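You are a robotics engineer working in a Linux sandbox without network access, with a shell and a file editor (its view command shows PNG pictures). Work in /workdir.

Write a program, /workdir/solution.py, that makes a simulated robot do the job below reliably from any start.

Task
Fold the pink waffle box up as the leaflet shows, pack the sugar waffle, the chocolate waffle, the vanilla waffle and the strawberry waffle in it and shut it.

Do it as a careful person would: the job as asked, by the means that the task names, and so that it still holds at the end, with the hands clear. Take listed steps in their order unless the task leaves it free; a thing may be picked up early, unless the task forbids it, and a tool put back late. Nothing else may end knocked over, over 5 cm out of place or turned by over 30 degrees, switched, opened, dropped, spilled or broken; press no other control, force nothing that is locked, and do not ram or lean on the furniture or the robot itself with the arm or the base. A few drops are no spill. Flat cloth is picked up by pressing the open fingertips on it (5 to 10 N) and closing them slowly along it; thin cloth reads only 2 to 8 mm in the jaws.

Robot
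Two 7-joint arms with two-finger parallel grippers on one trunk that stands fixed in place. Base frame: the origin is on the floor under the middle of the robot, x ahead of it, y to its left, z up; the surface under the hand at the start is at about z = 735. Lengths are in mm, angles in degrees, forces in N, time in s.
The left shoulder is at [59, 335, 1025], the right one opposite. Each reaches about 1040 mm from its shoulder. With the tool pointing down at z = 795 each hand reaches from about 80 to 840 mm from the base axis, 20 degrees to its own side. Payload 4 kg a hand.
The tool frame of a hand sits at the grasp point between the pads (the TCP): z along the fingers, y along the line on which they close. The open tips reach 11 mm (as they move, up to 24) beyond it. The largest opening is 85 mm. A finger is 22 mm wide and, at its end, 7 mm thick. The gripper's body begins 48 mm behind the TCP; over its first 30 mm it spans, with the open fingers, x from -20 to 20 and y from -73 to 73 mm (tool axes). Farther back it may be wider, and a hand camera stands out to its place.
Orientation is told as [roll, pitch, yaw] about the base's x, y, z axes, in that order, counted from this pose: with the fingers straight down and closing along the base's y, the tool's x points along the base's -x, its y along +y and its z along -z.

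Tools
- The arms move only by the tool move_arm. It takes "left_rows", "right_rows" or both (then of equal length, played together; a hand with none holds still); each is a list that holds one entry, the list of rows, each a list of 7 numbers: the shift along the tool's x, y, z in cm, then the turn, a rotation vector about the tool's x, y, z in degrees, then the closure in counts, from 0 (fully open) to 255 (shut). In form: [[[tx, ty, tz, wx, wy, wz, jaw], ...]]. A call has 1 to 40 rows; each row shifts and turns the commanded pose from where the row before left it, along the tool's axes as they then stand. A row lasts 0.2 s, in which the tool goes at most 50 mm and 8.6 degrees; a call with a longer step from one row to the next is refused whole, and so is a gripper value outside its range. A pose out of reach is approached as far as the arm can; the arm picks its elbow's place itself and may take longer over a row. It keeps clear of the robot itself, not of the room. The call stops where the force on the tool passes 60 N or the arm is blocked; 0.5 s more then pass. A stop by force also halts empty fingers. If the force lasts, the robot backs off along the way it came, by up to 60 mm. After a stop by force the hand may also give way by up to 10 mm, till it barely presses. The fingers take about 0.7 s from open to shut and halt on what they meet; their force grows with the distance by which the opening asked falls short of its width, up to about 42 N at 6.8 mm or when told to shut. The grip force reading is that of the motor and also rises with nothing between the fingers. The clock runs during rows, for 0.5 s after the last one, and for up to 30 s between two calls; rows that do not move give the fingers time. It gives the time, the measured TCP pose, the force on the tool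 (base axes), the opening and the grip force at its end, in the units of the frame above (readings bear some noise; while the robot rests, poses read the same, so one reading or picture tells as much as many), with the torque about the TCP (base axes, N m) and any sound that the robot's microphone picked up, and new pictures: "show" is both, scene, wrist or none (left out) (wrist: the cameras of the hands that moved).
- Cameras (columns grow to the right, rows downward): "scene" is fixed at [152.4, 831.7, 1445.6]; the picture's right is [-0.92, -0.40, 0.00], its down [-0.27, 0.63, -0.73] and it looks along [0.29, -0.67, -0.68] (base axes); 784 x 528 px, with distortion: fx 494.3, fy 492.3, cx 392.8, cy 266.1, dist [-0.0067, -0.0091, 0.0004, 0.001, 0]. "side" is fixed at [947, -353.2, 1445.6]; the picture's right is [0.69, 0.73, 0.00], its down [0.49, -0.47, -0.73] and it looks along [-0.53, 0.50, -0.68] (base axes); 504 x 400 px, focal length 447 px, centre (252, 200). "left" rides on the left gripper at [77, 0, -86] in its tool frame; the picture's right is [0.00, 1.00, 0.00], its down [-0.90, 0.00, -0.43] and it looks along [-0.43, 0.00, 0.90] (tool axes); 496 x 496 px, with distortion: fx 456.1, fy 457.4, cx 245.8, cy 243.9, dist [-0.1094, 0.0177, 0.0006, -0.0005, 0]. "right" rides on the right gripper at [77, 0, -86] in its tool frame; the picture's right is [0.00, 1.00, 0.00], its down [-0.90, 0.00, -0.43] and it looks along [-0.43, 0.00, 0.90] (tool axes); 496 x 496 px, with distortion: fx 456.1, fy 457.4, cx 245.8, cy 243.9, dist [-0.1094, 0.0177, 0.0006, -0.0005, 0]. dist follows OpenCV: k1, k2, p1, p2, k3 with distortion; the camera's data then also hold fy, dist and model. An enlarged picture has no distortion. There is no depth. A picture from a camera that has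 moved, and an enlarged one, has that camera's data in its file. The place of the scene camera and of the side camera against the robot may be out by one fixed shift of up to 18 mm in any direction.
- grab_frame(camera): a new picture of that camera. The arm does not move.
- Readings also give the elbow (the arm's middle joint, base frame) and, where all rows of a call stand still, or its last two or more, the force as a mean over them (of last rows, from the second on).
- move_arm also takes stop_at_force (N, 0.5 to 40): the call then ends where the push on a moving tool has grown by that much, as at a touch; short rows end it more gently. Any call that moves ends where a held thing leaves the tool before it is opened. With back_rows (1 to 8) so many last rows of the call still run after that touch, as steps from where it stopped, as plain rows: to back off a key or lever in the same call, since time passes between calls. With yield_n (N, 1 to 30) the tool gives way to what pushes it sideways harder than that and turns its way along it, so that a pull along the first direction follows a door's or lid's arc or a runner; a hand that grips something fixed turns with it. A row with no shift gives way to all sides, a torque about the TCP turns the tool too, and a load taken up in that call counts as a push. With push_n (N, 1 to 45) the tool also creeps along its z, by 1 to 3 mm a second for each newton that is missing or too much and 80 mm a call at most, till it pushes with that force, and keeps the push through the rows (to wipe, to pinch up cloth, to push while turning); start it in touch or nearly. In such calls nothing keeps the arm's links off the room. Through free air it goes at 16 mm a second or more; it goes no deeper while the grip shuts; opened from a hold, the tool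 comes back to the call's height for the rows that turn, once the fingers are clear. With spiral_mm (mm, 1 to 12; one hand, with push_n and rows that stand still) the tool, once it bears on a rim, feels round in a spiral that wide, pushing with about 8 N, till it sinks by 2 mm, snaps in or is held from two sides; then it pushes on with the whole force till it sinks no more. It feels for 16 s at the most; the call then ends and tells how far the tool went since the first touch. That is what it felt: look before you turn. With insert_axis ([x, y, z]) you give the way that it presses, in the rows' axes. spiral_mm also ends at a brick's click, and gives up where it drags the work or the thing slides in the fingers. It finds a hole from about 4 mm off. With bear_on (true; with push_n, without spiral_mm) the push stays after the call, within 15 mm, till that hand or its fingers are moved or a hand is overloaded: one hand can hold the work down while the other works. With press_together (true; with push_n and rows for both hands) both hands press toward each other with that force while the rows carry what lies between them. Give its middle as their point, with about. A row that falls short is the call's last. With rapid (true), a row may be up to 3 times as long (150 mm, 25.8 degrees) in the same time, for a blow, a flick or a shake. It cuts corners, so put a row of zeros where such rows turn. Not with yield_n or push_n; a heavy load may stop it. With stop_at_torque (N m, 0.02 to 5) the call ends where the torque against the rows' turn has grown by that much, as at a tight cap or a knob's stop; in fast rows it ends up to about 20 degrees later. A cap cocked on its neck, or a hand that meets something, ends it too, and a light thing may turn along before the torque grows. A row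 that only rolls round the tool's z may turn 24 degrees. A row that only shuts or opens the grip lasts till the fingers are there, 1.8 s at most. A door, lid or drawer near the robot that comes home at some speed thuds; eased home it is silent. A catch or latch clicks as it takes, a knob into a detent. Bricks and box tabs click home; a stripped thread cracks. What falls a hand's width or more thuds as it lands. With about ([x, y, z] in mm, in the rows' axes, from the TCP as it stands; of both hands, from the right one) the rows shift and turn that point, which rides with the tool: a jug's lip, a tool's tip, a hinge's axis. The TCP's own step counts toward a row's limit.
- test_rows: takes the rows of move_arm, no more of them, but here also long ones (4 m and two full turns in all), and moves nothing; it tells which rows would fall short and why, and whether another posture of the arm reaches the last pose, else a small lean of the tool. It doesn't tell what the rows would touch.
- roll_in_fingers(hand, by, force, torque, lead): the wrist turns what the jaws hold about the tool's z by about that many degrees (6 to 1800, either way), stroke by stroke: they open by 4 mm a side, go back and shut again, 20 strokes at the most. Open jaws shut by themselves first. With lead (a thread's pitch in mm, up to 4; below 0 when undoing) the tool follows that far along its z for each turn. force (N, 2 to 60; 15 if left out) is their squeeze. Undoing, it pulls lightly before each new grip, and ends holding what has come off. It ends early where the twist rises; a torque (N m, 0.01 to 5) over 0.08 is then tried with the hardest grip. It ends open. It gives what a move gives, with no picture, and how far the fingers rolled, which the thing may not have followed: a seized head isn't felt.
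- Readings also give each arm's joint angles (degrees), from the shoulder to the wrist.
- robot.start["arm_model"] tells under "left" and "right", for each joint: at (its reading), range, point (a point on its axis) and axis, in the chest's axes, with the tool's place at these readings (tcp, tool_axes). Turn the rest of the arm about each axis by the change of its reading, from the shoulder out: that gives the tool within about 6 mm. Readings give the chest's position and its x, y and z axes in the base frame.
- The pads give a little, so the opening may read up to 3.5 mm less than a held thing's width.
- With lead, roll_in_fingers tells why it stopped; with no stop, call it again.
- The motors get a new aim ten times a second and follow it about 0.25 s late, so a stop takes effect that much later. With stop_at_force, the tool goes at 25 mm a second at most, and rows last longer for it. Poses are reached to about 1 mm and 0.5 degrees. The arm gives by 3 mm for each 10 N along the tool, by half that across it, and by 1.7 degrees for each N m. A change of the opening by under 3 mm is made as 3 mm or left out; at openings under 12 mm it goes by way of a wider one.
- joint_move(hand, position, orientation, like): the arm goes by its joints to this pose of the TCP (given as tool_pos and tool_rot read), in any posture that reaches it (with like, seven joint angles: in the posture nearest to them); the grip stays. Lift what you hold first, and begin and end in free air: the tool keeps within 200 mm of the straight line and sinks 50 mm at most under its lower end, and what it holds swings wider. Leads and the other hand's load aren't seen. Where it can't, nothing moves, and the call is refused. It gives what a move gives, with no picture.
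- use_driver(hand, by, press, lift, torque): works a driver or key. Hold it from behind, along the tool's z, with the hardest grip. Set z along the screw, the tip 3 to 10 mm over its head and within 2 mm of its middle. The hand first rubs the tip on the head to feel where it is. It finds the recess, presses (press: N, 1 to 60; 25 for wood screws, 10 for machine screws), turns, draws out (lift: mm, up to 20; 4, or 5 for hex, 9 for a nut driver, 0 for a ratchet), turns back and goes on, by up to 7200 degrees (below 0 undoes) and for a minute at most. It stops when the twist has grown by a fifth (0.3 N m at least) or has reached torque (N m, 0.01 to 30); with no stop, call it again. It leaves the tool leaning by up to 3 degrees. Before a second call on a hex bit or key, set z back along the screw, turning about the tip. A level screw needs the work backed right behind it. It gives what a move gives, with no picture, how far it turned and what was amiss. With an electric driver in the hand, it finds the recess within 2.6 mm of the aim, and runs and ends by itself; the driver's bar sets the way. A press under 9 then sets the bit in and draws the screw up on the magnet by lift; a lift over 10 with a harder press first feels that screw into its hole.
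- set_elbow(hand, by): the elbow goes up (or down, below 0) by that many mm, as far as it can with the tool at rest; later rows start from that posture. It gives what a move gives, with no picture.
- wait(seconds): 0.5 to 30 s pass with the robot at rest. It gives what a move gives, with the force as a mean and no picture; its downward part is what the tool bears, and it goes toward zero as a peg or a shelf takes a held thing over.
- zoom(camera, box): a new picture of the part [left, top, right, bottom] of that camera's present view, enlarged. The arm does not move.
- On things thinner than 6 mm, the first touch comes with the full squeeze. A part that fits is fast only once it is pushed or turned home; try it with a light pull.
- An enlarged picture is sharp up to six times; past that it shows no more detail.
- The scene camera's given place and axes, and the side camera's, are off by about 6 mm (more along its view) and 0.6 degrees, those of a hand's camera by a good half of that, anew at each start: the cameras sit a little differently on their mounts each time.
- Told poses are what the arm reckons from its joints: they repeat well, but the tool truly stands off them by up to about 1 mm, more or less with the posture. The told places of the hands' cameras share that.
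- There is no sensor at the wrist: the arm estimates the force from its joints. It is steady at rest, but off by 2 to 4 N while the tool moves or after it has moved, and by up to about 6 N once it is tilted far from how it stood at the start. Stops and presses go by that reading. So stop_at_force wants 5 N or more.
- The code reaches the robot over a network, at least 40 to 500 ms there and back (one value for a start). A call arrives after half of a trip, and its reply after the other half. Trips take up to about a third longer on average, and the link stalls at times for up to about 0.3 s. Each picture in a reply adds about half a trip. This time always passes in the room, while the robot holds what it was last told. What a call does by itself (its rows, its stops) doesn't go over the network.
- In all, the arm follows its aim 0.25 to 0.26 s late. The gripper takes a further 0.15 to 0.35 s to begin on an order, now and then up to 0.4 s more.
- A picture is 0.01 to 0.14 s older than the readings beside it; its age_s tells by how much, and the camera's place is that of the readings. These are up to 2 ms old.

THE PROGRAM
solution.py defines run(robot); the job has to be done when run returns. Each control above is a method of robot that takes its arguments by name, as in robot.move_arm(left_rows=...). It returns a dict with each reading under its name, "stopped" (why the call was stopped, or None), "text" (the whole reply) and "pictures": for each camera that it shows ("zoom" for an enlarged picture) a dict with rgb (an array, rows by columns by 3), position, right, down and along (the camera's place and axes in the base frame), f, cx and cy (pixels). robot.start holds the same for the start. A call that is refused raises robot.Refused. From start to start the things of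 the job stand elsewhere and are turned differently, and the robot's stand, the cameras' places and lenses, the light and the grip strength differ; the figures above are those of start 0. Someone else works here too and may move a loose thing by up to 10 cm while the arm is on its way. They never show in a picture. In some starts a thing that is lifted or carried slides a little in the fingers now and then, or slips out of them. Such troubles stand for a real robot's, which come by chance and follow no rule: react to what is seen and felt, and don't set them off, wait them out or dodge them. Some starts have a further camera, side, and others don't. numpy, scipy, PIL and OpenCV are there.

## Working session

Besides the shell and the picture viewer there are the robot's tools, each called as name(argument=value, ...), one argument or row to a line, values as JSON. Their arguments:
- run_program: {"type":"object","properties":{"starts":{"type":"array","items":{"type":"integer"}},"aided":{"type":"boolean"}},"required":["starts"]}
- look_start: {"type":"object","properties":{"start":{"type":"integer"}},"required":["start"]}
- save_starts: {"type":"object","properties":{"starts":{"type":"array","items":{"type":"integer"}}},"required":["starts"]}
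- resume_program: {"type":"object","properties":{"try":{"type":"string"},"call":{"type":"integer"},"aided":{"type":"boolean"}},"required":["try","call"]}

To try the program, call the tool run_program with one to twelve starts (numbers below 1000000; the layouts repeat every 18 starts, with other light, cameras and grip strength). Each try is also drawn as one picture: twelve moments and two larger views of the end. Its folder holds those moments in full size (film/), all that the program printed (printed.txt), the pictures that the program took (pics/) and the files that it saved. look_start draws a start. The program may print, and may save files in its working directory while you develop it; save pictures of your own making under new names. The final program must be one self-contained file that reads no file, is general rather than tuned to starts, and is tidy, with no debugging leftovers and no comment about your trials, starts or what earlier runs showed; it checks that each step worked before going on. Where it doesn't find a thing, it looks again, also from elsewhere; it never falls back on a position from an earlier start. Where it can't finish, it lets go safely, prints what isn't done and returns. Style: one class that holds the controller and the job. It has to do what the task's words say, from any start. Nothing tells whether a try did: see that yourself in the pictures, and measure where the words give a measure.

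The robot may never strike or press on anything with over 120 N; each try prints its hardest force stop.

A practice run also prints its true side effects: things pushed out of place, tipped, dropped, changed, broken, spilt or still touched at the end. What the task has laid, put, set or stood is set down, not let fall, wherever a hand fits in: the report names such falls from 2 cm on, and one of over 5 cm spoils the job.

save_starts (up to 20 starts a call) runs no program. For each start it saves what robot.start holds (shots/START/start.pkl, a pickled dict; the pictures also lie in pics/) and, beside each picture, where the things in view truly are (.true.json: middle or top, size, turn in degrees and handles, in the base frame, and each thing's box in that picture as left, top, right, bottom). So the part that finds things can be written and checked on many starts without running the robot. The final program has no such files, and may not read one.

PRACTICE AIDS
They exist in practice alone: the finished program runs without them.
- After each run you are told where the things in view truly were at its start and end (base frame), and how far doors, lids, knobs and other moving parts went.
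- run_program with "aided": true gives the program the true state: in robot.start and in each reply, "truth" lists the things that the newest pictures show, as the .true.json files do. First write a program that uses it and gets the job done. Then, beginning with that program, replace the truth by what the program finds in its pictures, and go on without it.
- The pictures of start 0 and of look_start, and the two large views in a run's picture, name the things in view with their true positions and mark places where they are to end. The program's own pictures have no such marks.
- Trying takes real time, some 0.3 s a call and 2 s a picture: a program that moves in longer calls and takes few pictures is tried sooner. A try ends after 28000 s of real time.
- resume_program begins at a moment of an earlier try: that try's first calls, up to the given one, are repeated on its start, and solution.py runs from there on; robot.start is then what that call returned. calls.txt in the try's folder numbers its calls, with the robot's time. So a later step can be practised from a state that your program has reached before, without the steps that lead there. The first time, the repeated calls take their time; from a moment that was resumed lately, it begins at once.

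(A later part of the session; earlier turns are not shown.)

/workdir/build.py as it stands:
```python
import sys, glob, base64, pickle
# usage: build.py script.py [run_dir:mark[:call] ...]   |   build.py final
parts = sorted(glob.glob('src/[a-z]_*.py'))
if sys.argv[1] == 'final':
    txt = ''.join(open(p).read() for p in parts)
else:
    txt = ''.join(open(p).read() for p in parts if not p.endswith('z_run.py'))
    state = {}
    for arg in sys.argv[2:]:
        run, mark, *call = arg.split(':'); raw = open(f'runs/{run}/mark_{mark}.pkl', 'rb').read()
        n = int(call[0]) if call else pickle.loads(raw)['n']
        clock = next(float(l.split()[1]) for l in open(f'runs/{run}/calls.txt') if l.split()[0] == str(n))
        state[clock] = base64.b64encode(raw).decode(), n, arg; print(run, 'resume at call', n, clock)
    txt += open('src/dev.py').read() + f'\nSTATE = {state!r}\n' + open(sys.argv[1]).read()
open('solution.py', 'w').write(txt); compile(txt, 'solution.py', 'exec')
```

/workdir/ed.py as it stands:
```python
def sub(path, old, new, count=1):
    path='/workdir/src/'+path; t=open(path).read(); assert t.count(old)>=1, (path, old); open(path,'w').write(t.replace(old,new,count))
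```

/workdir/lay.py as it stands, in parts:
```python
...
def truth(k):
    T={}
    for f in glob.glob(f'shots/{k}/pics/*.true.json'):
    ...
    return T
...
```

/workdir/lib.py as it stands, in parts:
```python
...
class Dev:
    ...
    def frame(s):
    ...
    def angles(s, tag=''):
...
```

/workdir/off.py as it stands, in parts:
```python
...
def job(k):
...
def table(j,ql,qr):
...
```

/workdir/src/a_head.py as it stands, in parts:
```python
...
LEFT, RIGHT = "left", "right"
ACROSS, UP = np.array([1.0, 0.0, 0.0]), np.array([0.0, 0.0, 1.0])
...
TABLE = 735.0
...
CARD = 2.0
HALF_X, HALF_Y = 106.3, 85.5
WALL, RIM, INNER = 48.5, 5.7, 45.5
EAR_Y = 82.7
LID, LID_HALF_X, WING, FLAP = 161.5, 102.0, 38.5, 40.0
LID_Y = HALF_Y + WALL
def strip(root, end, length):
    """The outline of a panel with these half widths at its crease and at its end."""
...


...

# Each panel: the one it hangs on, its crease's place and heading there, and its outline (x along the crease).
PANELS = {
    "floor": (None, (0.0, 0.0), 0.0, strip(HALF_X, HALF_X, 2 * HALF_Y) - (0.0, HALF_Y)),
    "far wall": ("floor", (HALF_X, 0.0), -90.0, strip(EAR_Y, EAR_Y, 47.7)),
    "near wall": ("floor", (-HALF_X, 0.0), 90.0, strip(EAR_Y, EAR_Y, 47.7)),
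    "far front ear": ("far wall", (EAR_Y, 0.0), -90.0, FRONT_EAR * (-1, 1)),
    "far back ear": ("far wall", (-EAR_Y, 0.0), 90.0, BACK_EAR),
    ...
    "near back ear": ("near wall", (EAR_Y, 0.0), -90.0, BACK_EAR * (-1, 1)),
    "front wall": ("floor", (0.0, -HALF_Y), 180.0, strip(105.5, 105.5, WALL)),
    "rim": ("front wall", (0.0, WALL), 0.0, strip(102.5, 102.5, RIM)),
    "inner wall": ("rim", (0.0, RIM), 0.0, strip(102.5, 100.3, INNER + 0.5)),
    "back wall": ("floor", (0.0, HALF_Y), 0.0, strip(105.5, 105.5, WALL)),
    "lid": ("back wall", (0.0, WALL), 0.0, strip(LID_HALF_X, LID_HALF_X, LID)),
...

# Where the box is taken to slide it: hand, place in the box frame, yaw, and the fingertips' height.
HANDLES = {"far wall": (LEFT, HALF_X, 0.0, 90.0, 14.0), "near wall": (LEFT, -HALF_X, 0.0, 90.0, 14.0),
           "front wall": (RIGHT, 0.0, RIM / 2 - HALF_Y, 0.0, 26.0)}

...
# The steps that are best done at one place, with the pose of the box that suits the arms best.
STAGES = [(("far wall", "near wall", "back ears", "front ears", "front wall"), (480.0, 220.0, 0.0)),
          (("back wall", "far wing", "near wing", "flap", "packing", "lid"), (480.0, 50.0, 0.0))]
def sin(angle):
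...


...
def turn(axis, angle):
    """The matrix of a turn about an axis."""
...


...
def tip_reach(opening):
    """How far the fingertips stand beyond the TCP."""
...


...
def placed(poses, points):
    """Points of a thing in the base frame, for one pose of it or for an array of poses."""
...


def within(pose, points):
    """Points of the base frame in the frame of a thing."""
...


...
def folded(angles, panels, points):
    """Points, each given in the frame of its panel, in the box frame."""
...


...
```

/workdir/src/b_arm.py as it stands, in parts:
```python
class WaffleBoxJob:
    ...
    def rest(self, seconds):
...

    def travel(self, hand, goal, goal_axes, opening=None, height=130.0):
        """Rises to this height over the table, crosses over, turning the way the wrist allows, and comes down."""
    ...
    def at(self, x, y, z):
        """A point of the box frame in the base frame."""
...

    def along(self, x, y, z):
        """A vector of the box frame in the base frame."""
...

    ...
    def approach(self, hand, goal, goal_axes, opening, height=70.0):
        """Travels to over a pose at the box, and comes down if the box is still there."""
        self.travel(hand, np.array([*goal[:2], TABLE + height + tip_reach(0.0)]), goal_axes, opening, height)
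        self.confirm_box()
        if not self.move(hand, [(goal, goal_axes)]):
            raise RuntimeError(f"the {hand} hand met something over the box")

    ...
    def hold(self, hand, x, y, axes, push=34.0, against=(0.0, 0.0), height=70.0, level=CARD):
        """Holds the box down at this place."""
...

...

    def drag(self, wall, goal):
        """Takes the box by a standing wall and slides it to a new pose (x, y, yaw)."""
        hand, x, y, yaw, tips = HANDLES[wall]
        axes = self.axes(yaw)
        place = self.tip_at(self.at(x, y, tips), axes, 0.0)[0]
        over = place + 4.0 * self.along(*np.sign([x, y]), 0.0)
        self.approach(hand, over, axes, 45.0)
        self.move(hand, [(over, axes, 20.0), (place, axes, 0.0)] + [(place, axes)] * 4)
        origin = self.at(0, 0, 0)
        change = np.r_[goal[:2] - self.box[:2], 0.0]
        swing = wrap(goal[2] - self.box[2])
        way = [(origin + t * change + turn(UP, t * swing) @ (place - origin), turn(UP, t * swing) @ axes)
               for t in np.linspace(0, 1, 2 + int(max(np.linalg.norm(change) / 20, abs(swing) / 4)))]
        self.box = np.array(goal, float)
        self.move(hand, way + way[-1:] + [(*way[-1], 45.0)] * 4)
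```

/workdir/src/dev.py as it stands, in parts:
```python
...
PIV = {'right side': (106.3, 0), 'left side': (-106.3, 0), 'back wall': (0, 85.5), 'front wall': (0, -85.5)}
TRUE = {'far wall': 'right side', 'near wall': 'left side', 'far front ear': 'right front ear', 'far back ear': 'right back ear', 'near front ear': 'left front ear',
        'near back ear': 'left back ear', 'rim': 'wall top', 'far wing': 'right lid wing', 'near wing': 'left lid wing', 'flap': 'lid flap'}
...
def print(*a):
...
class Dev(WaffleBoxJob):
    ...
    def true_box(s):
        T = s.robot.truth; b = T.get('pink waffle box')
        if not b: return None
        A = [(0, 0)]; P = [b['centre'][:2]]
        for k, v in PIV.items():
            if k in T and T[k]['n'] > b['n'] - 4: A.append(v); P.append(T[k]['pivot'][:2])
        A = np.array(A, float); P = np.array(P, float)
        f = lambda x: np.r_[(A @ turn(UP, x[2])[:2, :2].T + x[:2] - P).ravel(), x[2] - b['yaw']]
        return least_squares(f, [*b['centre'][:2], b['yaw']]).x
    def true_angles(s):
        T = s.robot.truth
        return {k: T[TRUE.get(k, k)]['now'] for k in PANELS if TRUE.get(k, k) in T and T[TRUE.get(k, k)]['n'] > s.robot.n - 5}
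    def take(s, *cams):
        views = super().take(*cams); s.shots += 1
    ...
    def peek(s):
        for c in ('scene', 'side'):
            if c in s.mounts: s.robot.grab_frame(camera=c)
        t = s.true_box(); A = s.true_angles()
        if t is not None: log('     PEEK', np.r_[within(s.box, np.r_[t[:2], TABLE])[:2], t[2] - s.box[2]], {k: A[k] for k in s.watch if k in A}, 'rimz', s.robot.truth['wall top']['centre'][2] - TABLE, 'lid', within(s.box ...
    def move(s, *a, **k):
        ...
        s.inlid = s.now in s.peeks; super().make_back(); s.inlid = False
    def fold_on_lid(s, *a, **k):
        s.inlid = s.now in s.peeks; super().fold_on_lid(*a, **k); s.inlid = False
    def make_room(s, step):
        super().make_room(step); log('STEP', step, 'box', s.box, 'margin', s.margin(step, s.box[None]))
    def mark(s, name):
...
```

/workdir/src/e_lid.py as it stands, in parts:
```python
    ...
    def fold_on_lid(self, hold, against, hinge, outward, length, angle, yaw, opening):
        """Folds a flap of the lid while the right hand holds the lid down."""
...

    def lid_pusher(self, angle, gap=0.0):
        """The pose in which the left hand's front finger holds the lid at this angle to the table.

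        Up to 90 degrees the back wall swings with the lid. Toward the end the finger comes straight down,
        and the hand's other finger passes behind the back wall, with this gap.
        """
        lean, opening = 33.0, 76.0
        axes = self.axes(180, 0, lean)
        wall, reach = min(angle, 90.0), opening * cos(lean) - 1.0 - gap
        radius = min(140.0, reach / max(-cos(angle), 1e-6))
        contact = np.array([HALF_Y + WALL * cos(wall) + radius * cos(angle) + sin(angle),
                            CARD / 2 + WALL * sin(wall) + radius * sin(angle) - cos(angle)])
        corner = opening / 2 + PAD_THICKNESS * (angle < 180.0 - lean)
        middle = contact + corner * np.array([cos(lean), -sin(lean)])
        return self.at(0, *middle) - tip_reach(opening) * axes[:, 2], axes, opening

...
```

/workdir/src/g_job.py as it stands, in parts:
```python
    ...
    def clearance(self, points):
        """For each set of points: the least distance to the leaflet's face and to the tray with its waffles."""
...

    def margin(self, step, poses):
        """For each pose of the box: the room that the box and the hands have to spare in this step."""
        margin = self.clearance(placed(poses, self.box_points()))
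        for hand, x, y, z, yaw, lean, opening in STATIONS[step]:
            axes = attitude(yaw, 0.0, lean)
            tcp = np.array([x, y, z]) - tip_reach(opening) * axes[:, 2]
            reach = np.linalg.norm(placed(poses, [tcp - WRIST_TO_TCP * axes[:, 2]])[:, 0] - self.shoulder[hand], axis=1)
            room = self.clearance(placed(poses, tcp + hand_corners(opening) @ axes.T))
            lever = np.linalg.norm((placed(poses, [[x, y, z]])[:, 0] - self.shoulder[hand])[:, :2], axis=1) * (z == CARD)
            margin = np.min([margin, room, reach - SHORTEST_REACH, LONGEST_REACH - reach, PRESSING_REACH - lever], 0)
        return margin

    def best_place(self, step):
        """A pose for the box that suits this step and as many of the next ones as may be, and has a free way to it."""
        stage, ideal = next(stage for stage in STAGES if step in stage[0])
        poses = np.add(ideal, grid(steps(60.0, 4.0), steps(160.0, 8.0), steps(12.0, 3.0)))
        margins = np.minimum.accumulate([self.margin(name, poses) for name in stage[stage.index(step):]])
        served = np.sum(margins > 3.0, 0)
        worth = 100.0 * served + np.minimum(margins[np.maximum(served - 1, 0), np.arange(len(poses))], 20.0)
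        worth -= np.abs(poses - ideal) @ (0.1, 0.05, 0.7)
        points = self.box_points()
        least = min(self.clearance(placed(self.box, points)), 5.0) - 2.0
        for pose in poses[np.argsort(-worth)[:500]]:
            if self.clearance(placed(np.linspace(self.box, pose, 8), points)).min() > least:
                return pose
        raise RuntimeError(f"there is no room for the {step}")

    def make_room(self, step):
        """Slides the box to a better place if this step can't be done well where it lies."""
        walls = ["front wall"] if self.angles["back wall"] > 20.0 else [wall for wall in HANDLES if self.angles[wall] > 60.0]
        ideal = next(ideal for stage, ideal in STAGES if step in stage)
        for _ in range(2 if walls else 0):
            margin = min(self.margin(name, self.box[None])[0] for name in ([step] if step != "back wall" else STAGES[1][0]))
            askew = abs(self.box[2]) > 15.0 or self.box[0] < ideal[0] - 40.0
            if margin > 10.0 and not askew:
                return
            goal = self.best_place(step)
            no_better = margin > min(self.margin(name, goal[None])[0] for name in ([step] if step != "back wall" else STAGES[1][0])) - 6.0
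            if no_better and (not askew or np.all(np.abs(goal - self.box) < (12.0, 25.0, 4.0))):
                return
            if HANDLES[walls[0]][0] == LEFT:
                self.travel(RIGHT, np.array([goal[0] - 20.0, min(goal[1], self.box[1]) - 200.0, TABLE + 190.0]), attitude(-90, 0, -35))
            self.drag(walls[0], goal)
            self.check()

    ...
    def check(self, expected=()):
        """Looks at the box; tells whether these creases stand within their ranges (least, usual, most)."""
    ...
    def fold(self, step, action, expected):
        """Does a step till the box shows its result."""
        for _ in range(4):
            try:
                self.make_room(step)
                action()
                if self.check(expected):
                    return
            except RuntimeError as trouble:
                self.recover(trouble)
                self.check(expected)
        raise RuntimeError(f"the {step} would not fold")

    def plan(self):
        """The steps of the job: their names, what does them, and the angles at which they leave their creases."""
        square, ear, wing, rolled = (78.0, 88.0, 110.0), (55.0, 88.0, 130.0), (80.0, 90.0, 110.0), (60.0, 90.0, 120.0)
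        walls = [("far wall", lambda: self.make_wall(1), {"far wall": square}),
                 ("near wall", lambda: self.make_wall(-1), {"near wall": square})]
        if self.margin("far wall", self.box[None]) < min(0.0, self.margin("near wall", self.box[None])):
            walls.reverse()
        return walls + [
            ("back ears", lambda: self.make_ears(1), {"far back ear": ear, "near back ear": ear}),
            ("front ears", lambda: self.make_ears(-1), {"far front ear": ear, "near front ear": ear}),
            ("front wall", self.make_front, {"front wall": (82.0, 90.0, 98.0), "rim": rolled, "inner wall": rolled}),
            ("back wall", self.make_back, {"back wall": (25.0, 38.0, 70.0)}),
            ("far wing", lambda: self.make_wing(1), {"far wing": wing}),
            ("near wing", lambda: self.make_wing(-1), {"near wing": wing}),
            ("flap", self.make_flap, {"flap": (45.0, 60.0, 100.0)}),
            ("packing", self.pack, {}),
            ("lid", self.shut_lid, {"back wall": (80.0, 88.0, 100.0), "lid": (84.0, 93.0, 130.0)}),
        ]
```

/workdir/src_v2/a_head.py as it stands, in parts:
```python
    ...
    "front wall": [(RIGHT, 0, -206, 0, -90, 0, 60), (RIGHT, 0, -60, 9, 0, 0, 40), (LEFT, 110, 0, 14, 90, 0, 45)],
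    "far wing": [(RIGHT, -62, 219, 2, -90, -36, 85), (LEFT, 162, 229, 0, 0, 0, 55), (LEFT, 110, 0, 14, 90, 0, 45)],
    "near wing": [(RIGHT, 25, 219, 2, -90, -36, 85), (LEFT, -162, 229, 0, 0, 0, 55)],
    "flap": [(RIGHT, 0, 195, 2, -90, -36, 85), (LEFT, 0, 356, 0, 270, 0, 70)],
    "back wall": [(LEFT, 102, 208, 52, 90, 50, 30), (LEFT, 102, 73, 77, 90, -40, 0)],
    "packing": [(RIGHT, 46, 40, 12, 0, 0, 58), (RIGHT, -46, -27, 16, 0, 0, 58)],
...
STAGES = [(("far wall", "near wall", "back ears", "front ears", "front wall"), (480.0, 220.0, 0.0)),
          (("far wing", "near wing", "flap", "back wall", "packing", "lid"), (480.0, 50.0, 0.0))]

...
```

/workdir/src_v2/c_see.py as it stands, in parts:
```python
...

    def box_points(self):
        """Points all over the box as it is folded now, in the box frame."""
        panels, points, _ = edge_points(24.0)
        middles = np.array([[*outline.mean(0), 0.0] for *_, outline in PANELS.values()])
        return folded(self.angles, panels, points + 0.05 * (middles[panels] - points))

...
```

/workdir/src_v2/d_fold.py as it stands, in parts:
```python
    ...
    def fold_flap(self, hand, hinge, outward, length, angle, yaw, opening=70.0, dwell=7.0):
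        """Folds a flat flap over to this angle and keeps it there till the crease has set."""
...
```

View /workdir/view/leaf2.png

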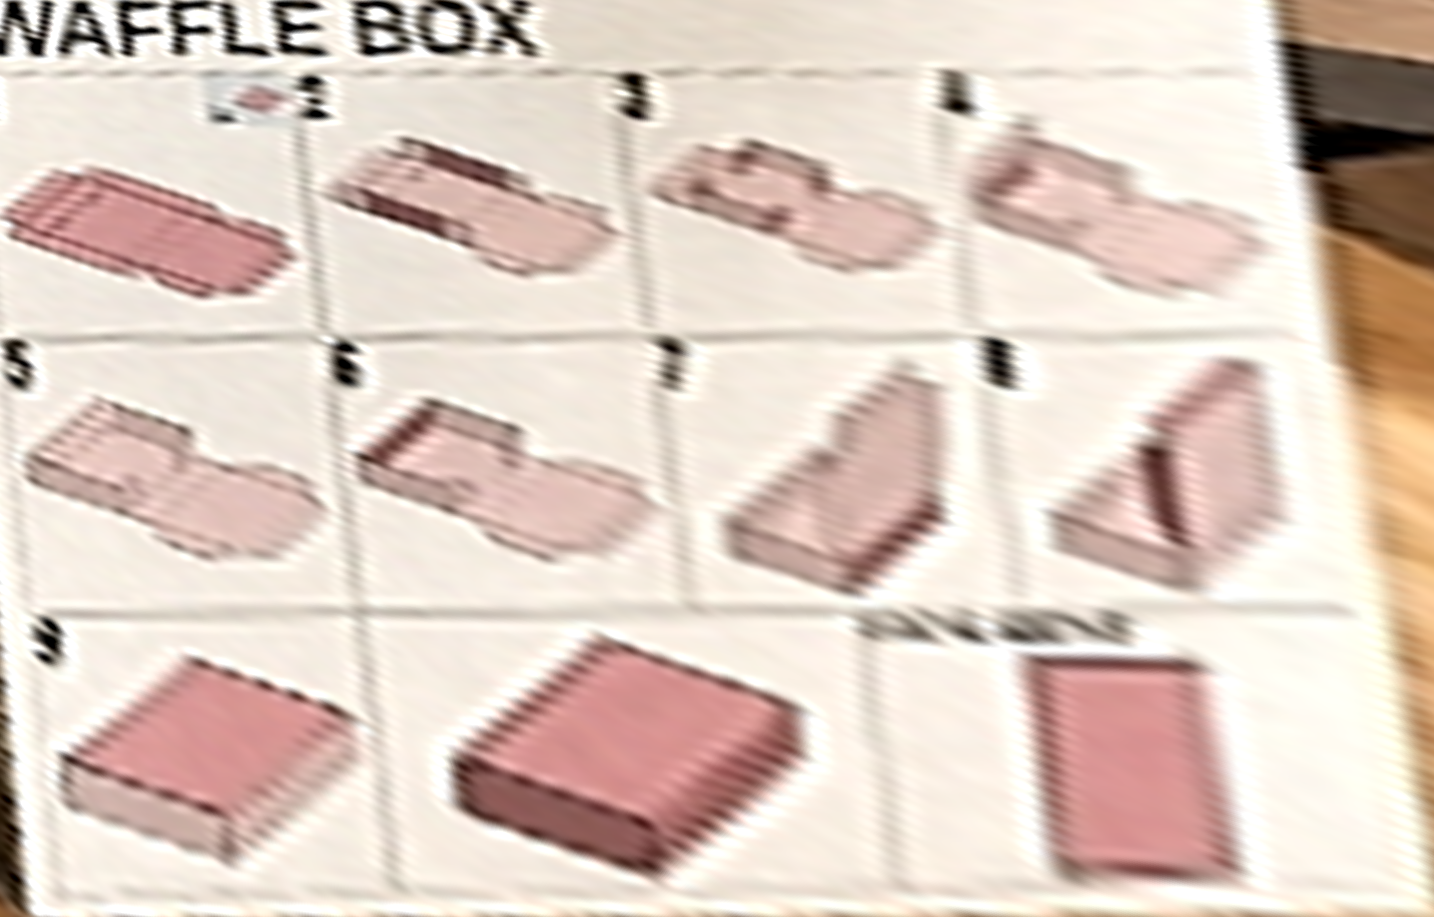

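```bash
cd /workdir && cp src/dev.py /tmp/dev_new.py && mv src old/src053 && cp -r src_v2 src && cp /tmp/dev_new.py src/dev.py && cat ed.py && python3 - <<'E'
from ed import sub
sub('a_head.py','''    "floor": (None, (0.0, 0.0), 0.0, strip(HALF_X, HALF_X, 2 * HALF_Y) - (0.0, HALF_Y)),
    "far wall": ("floor", (HALF_X, 0.0), -90.0, strip(EAR_Y, EAR_Y, 47.7)),
    "near wall": ("floor", (-HALF_X, 0.0), 90.0, strip(EAR_Y, EAR_Y, 47.7)),''','''    "floor": (None, (0.0, HALF_Y), 180.0, strip(HALF_X, HALF_X, 2 * HALF_Y)),
    "far wall": ("floor", (-HALF_X, HALF_Y), 90.0, strip(EAR_Y, EAR_Y, 47.7)),
    "near wall": ("floor", (HALF_X, HALF_Y), -90.0, strip(EAR_Y, EAR_Y, 47.7)),''')
sub('a_head.py','''"front wall": ("floor", (0.0, -HALF_Y), 180.0,''','''"front wall": ("floor", (0.0, 2 * HALF_Y), 0.0,''')
sub('a_head.py','''"back wall": ("floor", (0.0, HALF_Y), 0.0,''','''"back wall": (None, (0.0, HALF_Y), 0.0,''')
sub('a_head.py','''# Each panel: the one it hangs on, its crease's place and heading there, and its outline (x along the crease).
''','''# Each panel: the one it hangs on, its crease's place and heading there, and its outline (x along the crease).
# The floor and the back wall hang on the crease between them, and their angles count from the table.
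''')
E
cat > exp_b.py <<'E'
def script(j):
    j.now = 'back wall'
    axes = j.axes(270, 0, -43)
    place = j.at(HALF_X, 55, 18) - tip_reach(0.0) * axes[:, 2]
    hinge = j.at(0, HALF_Y, CARD / 2)
    def pose(angle, down=0.0, back=0.0):
        swing = turn(j.along(1, 0, 0), -angle)
        return hinge + swing @ (place - back * axes[:, 2] - hinge) - down * UP, swing @ axes
    j.travel(RIGHT, j.at(-20, -330, 235), j.axes(-90, 0, -35))
    j.travel(LEFT, *pose(0.0, 0.0, 75.0), 30.0, height=70.0)
    j.inlid = True
    j.move(LEFT, [pose(0.0), (*pose(0.0), 0.0)] + [pose(0.0)] * 4)
    for a in (20, 45, 70, 85, 91):
        j.move(LEFT, [pose(b, min(b, 45) / 10) for b in np.linspace(j.__dict__.get('a0', 0), a, 6)[1:]]); j.a0 = a
    j.rest(8.0); j.peek()
    j.move(LEFT, [pose(a, (a - 45) / 10) for a in np.linspace(85, 45, 8)])
    j.move(LEFT, [(*pose(45.0), 30.0)] * 4 + [pose(45.0, 0.0, 75.0)])
    j.inlid = False
    j.check({"floor": (25.0, 42.0, 70.0), "back wall": (-10.0, 0.0, 10.0)}); j.peek()
    j.mark('tipped')
E
python3 - <<'E'
import re
s=open('/workdir/src/dev.py').read()
s=s.replace("""'lid', within(s.box, np.array(s.robot.truth['lid']['centre'])))""","""'lid', within(s.box, np.array(s.robot.truth['lid']['centre'])), 'crease', within(s.box, np.array(s.robot.truth['back wall']['pivot'])))""")
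s=s.replace("""        A = np.array(A, float); P = np.array(P, float)
""","""        A = np.array(A, float); P = np.array(P, float)
        if b['centre'][2] > TABLE + 8 and 'back wall' in T: A = np.array([PIV['back wall']]); P = np.array([T['back wall']['pivot'][:2]])
""")
open('/workdir/src/dev.py','w').write(s)
E
python3 build.py exp_b.py 053_start1016:room
```

```text
def sub(path, old, new, count=1):
    path='/workdir/src/'+path; t=open(path).read(); assert t.count(old)>=1, (path, old); open(path,'w').write(t.replace(old,new,count))
053_start1016 resume at call 189 304.8
```

resume_program(
  try="053_start1016",
  call=189,
  aided=true,
)

```text
start 1016: the program ran to its end; ended at 348 s after 37 calls; force stops 0; side effects: none; picture: runs/054_start1016/film.png
truly, at the start (base frame, mm): pink waffle box middle [407.0, 234.0, 736.0], turned -18.0 degrees; sugar waffle middle [494.0, -220.0, 749.0], turned -43.0 degrees; pink waffle box inside top [408.0, 236.0, 737.0], turned -18.0 degrees; chocolate waffle middle [548.0, -166.0, 749.0], turned -48.0 degrees; vanilla waffle middle [413.0, -140.0, 749.0], turned -46.0 degrees; strawberry waffle middle [467.0, -85.0, 749.0], turned -42.0 degrees; pink waffle box right side middle [531.0, 193.0, 736.0], turned to 0.0 degrees (shut 90.0, open 0.0); pink waffle box right front ear middle [496.0, 87.0, 736.0], turned to -0.0 degrees (shut 90.0, open 0.0); waffle tray middle [481.0, -153.0, 741.0], turned -135.0 degrees; pink waffle box front wall middle [373.0, 130.0, 736.0], turned to -0.0 degrees (shut 90.0, open 0.0); pink waffle box right back ear middle [565.0, 297.0, 736.0], turned to 0.0 degrees (shut 90.0, open 0.0); pink waffle box wall top middle [364.0, 104.0, 736.0], turned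 to -0.0 degrees (shut 90.0, open 0.0); pink waffle box inner wall middle [356.0, 79.0, 736.0], turned to -0.0 degrees (shut 90.0, open 0.0); waffle box leaflet middle [787.0, 79.0, 868.0], turned -96.0 degrees; pink waffle box back wall middle [442.0, 339.0, 736.0], turned to -0.0 degrees (shut 90.0, open 0.0); pink waffle box right lid wing middle [591.0, 404.0, 736.0], turned to 0.0 degrees (shut 90.0, open 0.0)
truly, at the end (base frame, mm): pink waffle box middle [479.0, 123.0, 789.0], turned -3.0 degrees; sugar waffle middle [494.0, -220.0, 749.0], turned -43.0 degrees; pink waffle box inside top [479.0, 125.0, 789.0], turned -3.0 degrees; chocolate waffle middle [548.0, -166.0, 749.0], turned -48.0 degrees; vanilla waffle middle [413.0, -140.0, 749.0], turned -46.0 degrees; strawberry waffle middle [467.0, -85.0, 749.0], turned -42.0 degrees; pink waffle box wall top middle [477.0, 89.0, 879.0], turned to 83.9 degrees (shut 90.0, open 0.0); pink waffle box front wall middle [476.0, 71.0, 862.0], turned to 89.4 degrees (shut 90.0, open 0.0); pink waffle box inner wall middle [476.0, 77.0, 859.0], turned to 95.2 degrees (shut 90.0, open 0.0); pink waffle box right side middle [586.0, 133.0, 808.0], turned to 89.7 degrees (shut 90.0, open 0.0); pink waffle box left side middle [373.0, 144.0, 808.0], turned to 88.9 degrees (shut 90.0, open 0.0); pink waffle box lid middle [490.0, 320.0, 736.0], turned to -0.3 degrees (shut 90.0, open 0.0); pink waffle box lid flap middle [495.0, 421.0, 736.0], turned to -0.0 degrees (shut 90.0, open 0.0); waffle tray middle [481.0, -153.0, 741.0], turned -135.0 degrees; pink waffle box right back ear middle [563.0, 200.0, 756.0], turned to 86.2 degrees (shut 90.0, open 0.0); pink waffle box left back ear middle [403.0, 210.0, 756.0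], turned to 85.0 degrees (shut 90.0, open 0.0)
truly, parts that move: pink waffle box right side turns from 90 (shut) to 0 (open) degrees: 0 at the start, 0 to 89.8 on the way, 89.7 at the end; pink waffle box right front ear turns from 90 (shut) to 0 (open) degrees: -0 at the start, -0 to -0 on the way, -0 at the end; pink waffle box front wall turns from 90 (shut) to 0 (open) degrees: -0 at the start, -0 to 89.4 on the way, 89.4 at the end; pink waffle box right back ear turns from 90 (shut) to 0 (open) degrees: 0 at the start, 0 to 93.7 on the way, 86.2 at the end; pink waffle box wall top turns from 90 (shut) to 0 (open) degrees: -0 at the start, -0 to 83.9 on the way, 83.9 at the end; pink waffle box inner wall turns from 90 (shut) to 0 (open) degrees: -0 at the start, -0 to 95.2 on the way, 95.2 at the end; pink waffle box back wall turns from 90 (shut) to 0 (open) degrees: -0 at the start, -0 to 90.7 on the way, 38.6 at the end; pink waffle box right lid wing turns from 90 (shut) to 0 (open) degrees: 0 at the start, 0 to 0.2 on the way, 0.2 at the end
```

```bash
cd /workdir && cut -c1-330 runs/054*/log.txt | sed -e "s/'flap.*near wing': [-0-9.]*//"
```

```text
#190 307s r tip [ -19.8 -323.9  225.8] lag [-0.2 -0.1  0.7] att [-90   0 -35] F [ 2.5  0.3 -0.1] w85.3 g0.0 q [-54  33 -63 110  -8  50  88] gap660 
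#191 313s l tip [105.    2.3  73. ] lag [1.4 1.  0.4] att [-90   0 -43] F [ 3.  -0.8  0.2] w30.4 g0.0 q [  55   73   44   45   -4   91 -116] gap198 
#192 316s l tip [105.2  53.2  17.6] lag [1.2 1.8 0.3] att [-90   0 -43] F [ 2.4 -1.2  1.1] w2.3 g39.1 q [  54   74   43   56   -4   79 -115] gap237 
     PEEK [-1.1  0.7 -0.1] {'back wall': -0.0, 'lid': -0.0, } rimz 50.0 lid [ -0.9 215.6   1. ] crease [-1.3 86.4  1. ]
#195 318s l tip [105.4  61.5  27.5] lag [ 0.9  1.3 -2.1] att [-90   0 -23] F [ 1.4 -0.3  3.6] w2.3 g38.8 q [  48   60   37   72  -11   64 -105] gap332 
     PEEK [-0.9  1.9  0.4] {'back wall': 19.5, 'lid': 0.0, 'far wing': 0.0} rimz 104.0 lid [ -1.  216.6   1. ] crease [-1.4 87.4  1. ]
#198 319s l tip [106.3  74.2  35.7] lag [-0.   1.8 -5.7] att [-90   0   2] F [-0.3 -2.8 10.1] w2.3 g38.9 q [ 28  49  23  84 -24  52 -84] gap483 
     PEEK [0.2 1.  0.4] {'back wall': 44.5, 'lid': -0.1, 'far wing': 0.1} rimz 154.0 lid [  0.1 215.7   1. ] crease [-0.3 86.5  1. ]
#201 321s l tip [106.7  89.1  37.7] lag [-0.5  1.8 -6.7] att [-90   0  27] F [ 0.8 -2.3 11.4] w2.3 g38.9 q [  2  50   6  86 -40  54 -58] gap573 
     PEEK [1.3 0.  0.4] {'back wall': 69.8, 'lid': -0.1, 'far wing': 0.1} rimz 176.0 lid [  1.2 214.8   1. ] crease [ 0.7 85.5  1. ]
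#204 323s l tip [106.9  98.3  35.7] lag [-0.6  1.3 -7.3] att [-90   0  42] F [-1.6  0.6 11.2] w2.3 g38.1 q [-11  56  -2  84 -47  61 -46] gap612 
     PEEK [ 1.3 -1.   0.4] {'back wall': 84.9, 'lid': -0.1, 'far wing': 0.1} rimz 174.0 lid [  0.2 214.7   1. ] crease [ 0.8 84.5  1. ]
#207 325s l tip [107.  101.9  34. ] lag [-0.8  1.  -7.2] att [-90   0  48] F [-1.8 -2.3 12.6] w2.3 g38.6 q [-15  60  -4  82 -48  65 -42] gap628 
     PEEK [ 1.3 -1.   0.4] {'back wall': 90.7, 'lid': 0.1, 'flap': -0.0, 'far wing': 0.2} rimz 169.0 lid [  0.2 214.7   2. ] crease [ 0.8 84.5  1. ]
     PEEK [ 1.3 -1.   0.4] {'back wall': 90.7, 'lid': 0.1, 'flap': -0.0, 'far wing': 0.2} rimz 169.0 lid [  0.2 214.7   2. ] crease [ 0.8 84.5  1. ]
#213 336s l tip [105.7  73.7  36.4] lag [ 0.6  2.  -1.9] att [-90   0   3] F [0.6 0.1 3.4] w2.3 g39.2 q [ 27  49  22  84 -24  52 -83] gap488 
     PEEK [ 0.3 -1.   0.4] {'back wall': 45.1, 'lid': -0.1, 'flap': -0.0, 'far wing': 0.2} rimz 155.0 lid [ -0.8 214.6   1. ] crease [-0.2 84.5  1. ]
#216 338s l tip [105.1  76.9 110.5] lag [ 1.1  1.6 -0.3] att [-90   0   2] F [ 2.1 -2.   0.7] w30.0 g0.0 q [ 28  43  24  80 -21  61 -86] gap488 
     PEEK [ 0.3 -1.   0.4] {'back wall': 38.6, 'lid': -0.3, 'far wing': 0.2} rimz 144.0 lid [ -0.8 214.6   1. ] crease [-0.2 84.5  1. ]
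#219 344s l tip [ -0.  225.1 240.1] lag [0.  0.5 0.4] att [90  0 25] F [ 0.  -2.4 -0.7] w85.3 g0.1 q [-34  28 -25  91 -14  71 110] gap660 
#220 346s r tip [   0.4 -113.3  225.3] lag [-0.4 -0.6  1.2] att [-90   0 -35] F [2.4 1.2 1.8] w85.3 g0.1 q [-15  34 -52 101  -6  37  64] gap450 
== #224 back wall ok=True box [478.3 103.7  -3. ] err [-0.2 -0.9  0. ] len 3885 wood [0 0 0 0] floor=39/? rim=61/83.9 bwa=0/? cpu0.9
    waffle tray [ 477.  -157.7   44.8] true ([481.0, -153.0], -135.0)
     PEEK [ 0.2  0.9 -0. ] {'lid': -0.3, 'flap': -0.0} rimz 144.0 lid [  0.4 216.6   1. ] crease [ 0.2 86.4  1. ]
@@ MARK tipped call 226 clock 346.3
```

View /workdir/runs/054_start1016/film.png

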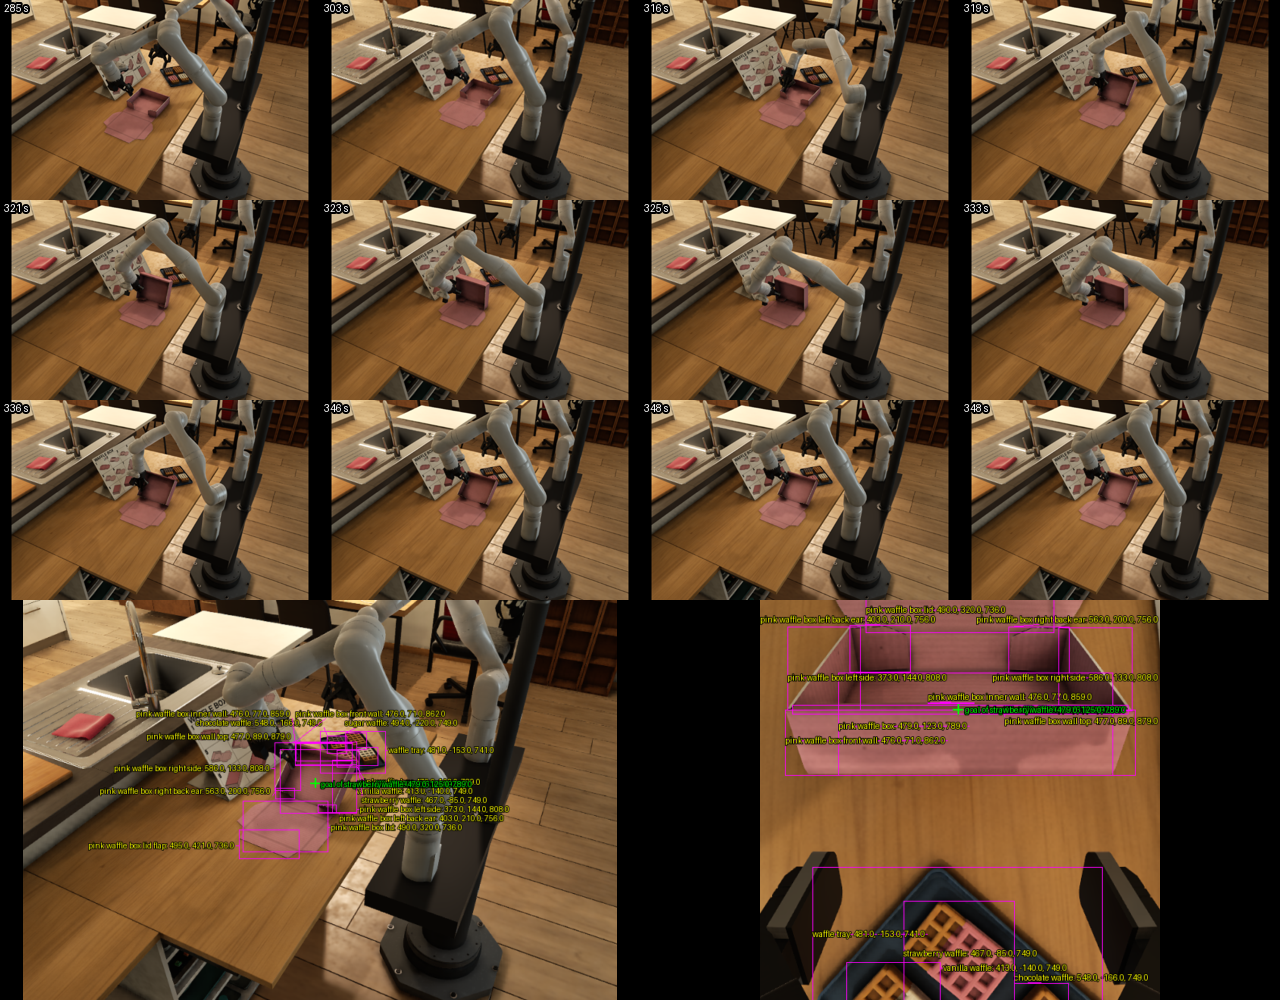

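```bash
cd /workdir && python3 - <<'E'
from ed import sub
sub('a_head.py','''HANDLES = {"far wall": (LEFT, HALF_X, 0.0, 90.0, 14.0), "near wall": (LEFT, -HALF_X, 0.0, 90.0, 14.0),
           "front wall": (RIGHT, 0.0, RIM / 2 - HALF_Y, 0.0, 26.0)}''','''HANDLES = {"floor": (20.0, LEFT, HALF_X, 72.0, 270.0, 34.0), "back wall": (20.0, RIGHT, 0.0, RIM / 2 - HALF_Y, 0.0, 26.0),
           "far wall": (60.0, LEFT, HALF_X, 0.0, 90.0, 14.0), "near wall": (60.0, LEFT, -HALF_X, 0.0, 90.0, 14.0)}''')
sub('a_head.py','''# Where the box is taken to slide it: hand, place in the box frame, yaw, and the fingertips' height.''','''# Where the box is taken to slide it. The first of these panels that stands higher than its angle decides:
# that angle, the hand, its place in the box frame, its yaw, and the fingertips' height.''')
sub('a_head.py','''    "far wing": [(RIGHT, -62, 219, 2, -90, -36, 85), (LEFT, 162, 229, 0, 0, 0, 55), (LEFT, 110, 0, 14, 90, 0, 45)],''','''    "back wall": [(LEFT, 106, 55, 18, 270, -43, 30), (LEFT, 106, 103, 31, 270, 48, 0)],
    "far wing": [(RIGHT, -62, 219, 2, -90, -36, 85), (LEFT, 162, 229, 0, 0, 0, 55), (LEFT, 110, 72, 34, 270, 0, 45)],''')
sub('a_head.py','''    "back wall": [(LEFT, 102, 208, 52, 90, 50, 30), (LEFT, 102, 73, 77, 90, -40, 0)],''','''    "setting upright": [(LEFT, 106, 72, 34, 270, 29, 30), (LEFT, 106, 55, 18, 270, -10, 30)],''')
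sub('a_head.py','''"front ears", "front wall"), (480.0, 220.0, 0.0)),''','''"front ears", "front wall", "back wall"), (480.0, 220.0, 0.0)),''')
sub('a_head.py','''"flap", "back wall", "packing"''','''"flap", "setting upright", "packing"''')
sub('b_arm.py','''    def drag(self, wall, goal):
        """Takes the box by a standing wall and slides it to a new pose (x, y, yaw)."""
        hand, x, y, yaw, tips = HANDLES[wall]
''','''    def drag(self, handle, goal):
        """Takes the box by a standing wall and slides it to a new pose (x, y, yaw)."""
        hand, x, y, yaw, tips = handle
''')
sub('b_arm.py','''        over = place + 4.0 * self.along(*np.sign([x, y]), 0.0)
        self.approach(hand, over, axes, 45.0)
''','''        over = place + 4.0 * np.sign(self.along(x, y, 0.0) @ axes[:, 1]) * axes[:, 1]
        self.approach(hand, over, axes, 45.0)
''')
sub('b_arm.py','''        """Travels to over a pose at the box, and comes down if the box is still there."""
''','''        """Travels to over a pose at the box, higher if its floor is raised, and comes down if the box is still there."""
        height += HALF_Y * sin(self.angles["floor"])
''')
sub('c_see.py','''    def box_points(self):
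        """Points all over the box as it is folded now, in the box frame."""''','''    def box_points(self, **changes):
        """Points all over the box as it is folded now, or with some angles changed, in the box frame."""''')
sub('c_see.py','''        return folded(self.angles, panels, points + 0.05''','''        return folded({**self.angles, **changes}, panels, points + 0.05''')
sub('g_job.py','''        margin = self.clearance(placed(poses, self.box_points()))''','''        margin = self.clearance(placed(poses, self.box_points(floor=0.0)))''')
sub('g_job.py','''        walls = ["front wall"] if self.angles["back wall"] > 20.0 else [wall for wall in HANDLES if self.angles[wall] > 60.0]
''','''        handle = next((handle for panel, (least, *handle) in HANDLES.items() if self.angles[panel] > least), None)
''')
sub('g_job.py','range(2 if walls else 0)','range(2 if handle else 0)')
sub('g_job.py','if HANDLES[walls[0]][0] == LEFT:','if handle[0] == LEFT:')
sub('g_job.py','self.drag(walls[0], goal)','self.drag(handle, goal)')
sub('g_job.py','f"there is no room for the {step}"','''f"there is no room for the step '{step}'"''')
sub('g_job.py','f"the {step} would not fold"','''f"the step '{step}' did not succeed"''')
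sub('g_job.py','''            ("far wing", lambda: self.make_wing(1), {"far wing": wing}),
            ("near wing", lambda: self.make_wing(-1), {"near wing": wing}),
            ("flap", self.make_flap, {"flap": (45.0, 60.0, 100.0)}),
            ("back wall", self.raise_back, {"back wall": (25.0, 38.0, 70.0)}),
''','''            ("back wall", self.make_back, on_lid),
            ("far wing", lambda: self.make_wing(1), {**on_lid, "far wing": wing}),
            ("near wing", lambda: self.make_wing(-1), {**on_lid, "near wing": wing}),
            ("flap", self.make_flap, {**on_lid, "flap": (45.0, 60.0, 100.0)}),
            ("setting upright", self.set_upright, {"floor": flat, "back wall": sprung}),
''')
sub('g_job.py','''        walls = [("far wall", lambda''','''        flat, sprung = (-10.0, 0.0, 10.0), (25.0, 39.0, 70.0)
        on_lid = {"floor": sprung, "back wall": flat}
        walls = [("far wall", lambda''')
t=open('src/e_lid.py').read()
i=t.index('    def lid_pusher')
new='''    def rock(self, lean, stops):
        """Takes the box by its far wall, with this lean, and rocks its body about the back crease.

        Each stop: the floor's angle, how far the hand bears down there, and for how long it stays.
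        """
        axes, hinge = self.axes(270, 0, lean), self.at(0, HALF_Y, CARD / 2)
        place = self.at(HALF_X, 55, 18) - tip_reach(0.0) * axes[:, 2]

        def pose(angle, down):
            swing = turn(axes[:, 1], -angle)
            return hinge + swing @ (place - hinge) - down * UP, swing @ axes

        last = self.angles["floor"], 0.0
        self.travel(RIGHT, self.at(-20, -350, 235), self.axes(-90, 0, -35))
        self.approach(LEFT, *pose(*last), 30.0)
        self.move(LEFT, [(*pose(*last), 0.0)] * 5)
        for *stop, dwell in stops:
            self.move(LEFT, [pose(*between) for between in np.linspace(last, stop, 2 + int(abs(stop[0] - last[0]) / 4))])
            self.rest(dwell)
            last = stop
        self.move(LEFT, [(*pose(*last), 30.0)] * 4 + [pose(last[0], -75.0)])

    def make_back(self):
        """Folds the back wall against the ears, with the table behind it. The box is left resting on its flat lid."""
        self.rock(-43.0, [(45.0, 4.0, 0.5), (91.0, 4.0, 8.0), (41.0, 0.0, 0.5)])

    def set_upright(self):
        self.rock(-10.0, [(0.0, 0.0, 0.5)])

    def hold_lid(self, x, y, against, aside):
        """Holds the lid down with the right hand, once the left one has gone aside to this place and yaw."""
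        if self.angles["back wall"] > 20.0:
            self.make_back()
            raise RuntimeError("the box had rocked back onto its floor")
        self.travel(LEFT, self.at(*aside[:2], 95), self.axes(aside[2]), 55.0, height=70.0)
        self.hold(RIGHT, x, y, self.axes(-90, 0, -36), against=against)

    def make_wing(self, side):
        middle = LID_Y + 95.0
        self.hold_lid(-62 if side > 0 else 25, middle - 10, (0 if side > 0 else 3, 0), (side * 175, middle, 0))
        self.fold_flap(LEFT, (side * LID_HALF_X, middle), (side, 0), WING, 155.0, 0.0, opening=55.0)

    def make_flap(self):
        """Creases the lid's flap only so far that it still springs against the front wall, which keeps the lid shut."""
        self.hold_lid(0, 195, (0, 3), (0, 370, 270))
        self.fold_flap(LEFT, (0, LID_Y + LID), (0, 1), FLAP, 103.0, 270.0)

'''
open('src/e_lid.py','w').write(new+t[i:])
s=open('src/dev.py').read()
s=s.replace('''    def fold_on_lid(s, *a, **k):
        s.inlid = s.now in s.peeks; super().fold_on_lid(*a, **k); s.inlid = False
''','')
s=s.replace("""        return {k: T[TRUE.get(k, k)]['now'] for k in PANELS if TRUE.get(k, k) in T and T[TRUE.get(k, k)]['n'] > s.robot.n - 5}
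""","""        A = {k: T[TRUE.get(k, k)]['now'] for k in PANELS if TRUE.get(k, k) in T and T[TRUE.get(k, k)]['n'] > s.robot.n - 5}
        if 'pink waffle box' in T:
            A['floor'] = round(float(np.degrees(np.arcsin(np.clip((T['pink waffle box']['centre'][2] - TABLE - 1) / HALF_Y, -1, 1)))), 1)
            if 'back wall' in A: A['back wall'] = round(A['back wall'] - A['floor'], 1)
        return A
""")
open('src/dev.py','w').write(s)
E
cat exp.py; python3 - <<'E'
import sys; sys.path.insert(0,'/workdir')
from off import *
j=job(0); j.box=np.array([480,100,7.]); print(j.axes(270,0,-43)[:,1], j.along(1,0,0))
E
python3 build.py exp.py 046_start1016:front_wall
```

```text
def script(j): whole(j)
[ 1.   0.1 -0. ] [1.  0.1 0. ]
046_start1016 resume at call 174 284.6
```

resume_program(
  try="046_start1016",
  call=174,
  aided=true,
)

```text
start 1016: the program ran to its end; ended at 699 s after 271 calls; force stops 0; side effects: none; picture: runs/055_start1016/film.png
truly, at the start (base frame, mm): pink waffle box middle [407.0, 234.0, 736.0], turned -18.0 degrees; sugar waffle middle [494.0, -220.0, 749.0], turned -43.0 degrees; pink waffle box inside top [408.0, 236.0, 737.0], turned -18.0 degrees; chocolate waffle middle [548.0, -166.0, 749.0], turned -48.0 degrees; vanilla waffle middle [413.0, -140.0, 749.0], turned -46.0 degrees; strawberry waffle middle [467.0, -85.0, 749.0], turned -42.0 degrees; pink waffle box right side middle [531.0, 193.0, 736.0], turned to 0.0 degrees (shut 90.0, open 0.0); pink waffle box right front ear middle [496.0, 87.0, 736.0], turned to -0.0 degrees (shut 90.0, open 0.0); waffle tray middle [481.0, -153.0, 741.0], turned -135.0 degrees; pink waffle box front wall middle [373.0, 130.0, 736.0], turned to -0.0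 degrees (shut 90.0, open 0.0); pink waffle box right back ear middle [565.0, 297.0, 736.0], turned to 0.0 degrees (shut 90.0, open 0.0); pink waffle box wall top middle [364.0, 104.0, 736.0], turned to -0.0 degrees (shut 90.0, open 0.0); pink waffle box inner wall middle [356.0, 79.0, 736.0], turned to -0.0 degrees (shut 90.0, open 0.0); waffle box leaflet middle [787.0, 79.0, 868.0], turned -96.0 degrees; pink waffle box back wall middle [442.0, 339.0, 736.0], turned to -0.0 degrees (shut 90.0, open 0.0); pink waffle box right lid wing middle [591.0, 404.0, 736.0], turned to 0.0 degrees (shut 90.0, open 0.0)
truly, at the end (base frame, mm): pink waffle box inside top [480.0, 108.0, 737.0], turned -3.0 degrees; pink waffle box wall top middle [475.0, 24.0, 785.0], turned to 83.9 degrees (shut 90.0, open 0.0); pink waffle box front wall middle [475.0, 21.0, 761.0], turned to 89.4 degrees (shut 90.0, open 0.0); pink waffle box inner wall middle [475.0, 27.0, 762.0], turned to 95.2 degrees (shut 90.0, open 0.0); pink waffle box lid flap middle [476.0, 31.0, 758.0], turned to 85.1 degrees (shut 90.0, open 0.0); pink waffle box lid middle [480.0, 113.0, 782.0], turned to 94.7 degrees (shut 90.0, open 0.0); pink waffle box right lid wing middle [583.0, 104.0, 762.0], turned to 88.2 degrees (shut 90.0, open 0.0); pink waffle box left lid wing middle [378.0, 116.0, 762.0], turned to 90.5 degrees (shut 90.0, open 0.0); pink waffle box right side middle [586.0, 101.0, 761.0], turned to 90.2 degrees (shut 90.0, open 0.0); pink waffle box left side middle [374.0, 113.0, 761.0], turned to 89.6 degrees (shut 90.0, open 0.0); pink waffle box back wall middle [485.0, 193.0, 761.0], turned to 87.6 degrees (shut 90.0, open 0.0); waffle tray middle [480.0, -153.0, 741.0], turned -135.0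 degrees; waffle box leaflet middle [787.0, 79.0, 868.0], turned -96.0 degrees
truly, parts that move: pink waffle box right side turns from 90 (shut) to 0 (open) degrees: 0 at the start, 0 to 90.3 on the way, 90.2 at the end; pink waffle box right front ear turns from 90 (shut) to 0 (open) degrees: -0 at the start, -0 to 89.6 on the way, 89.6 at the end; pink waffle box front wall turns from 90 (shut) to 0 (open) degrees: -0 at the start, -0 to 90.5 on the way, 89.4 at the end; pink waffle box right back ear turns from 90 (shut) to 0 (open) degrees: 0 at the start, 0 to 90.5 on the way, 89.5 at the end; pink waffle box wall top turns from 90 (shut) to 0 (open) degrees: -0 at the start, -0 to 83.9 on the way, 83.9 at the end; pink waffle box inner wall turns from 90 (shut) to 0 (open) degrees: -0 at the start, -0 to 95.2 on the way, 95.2 at the end; pink waffle box back wall turns from 90 (shut) to 0 (open) degrees: -0 at the start, -0 to 90.6 on the way, 87.6 at the end; pink waffle box right lid wing turns from 90 (shut) to 0 (open) degrees: 0 at the start, 0 to 150.4 on the way, 88.2 at the end
ALL DONE, clicks 2
```

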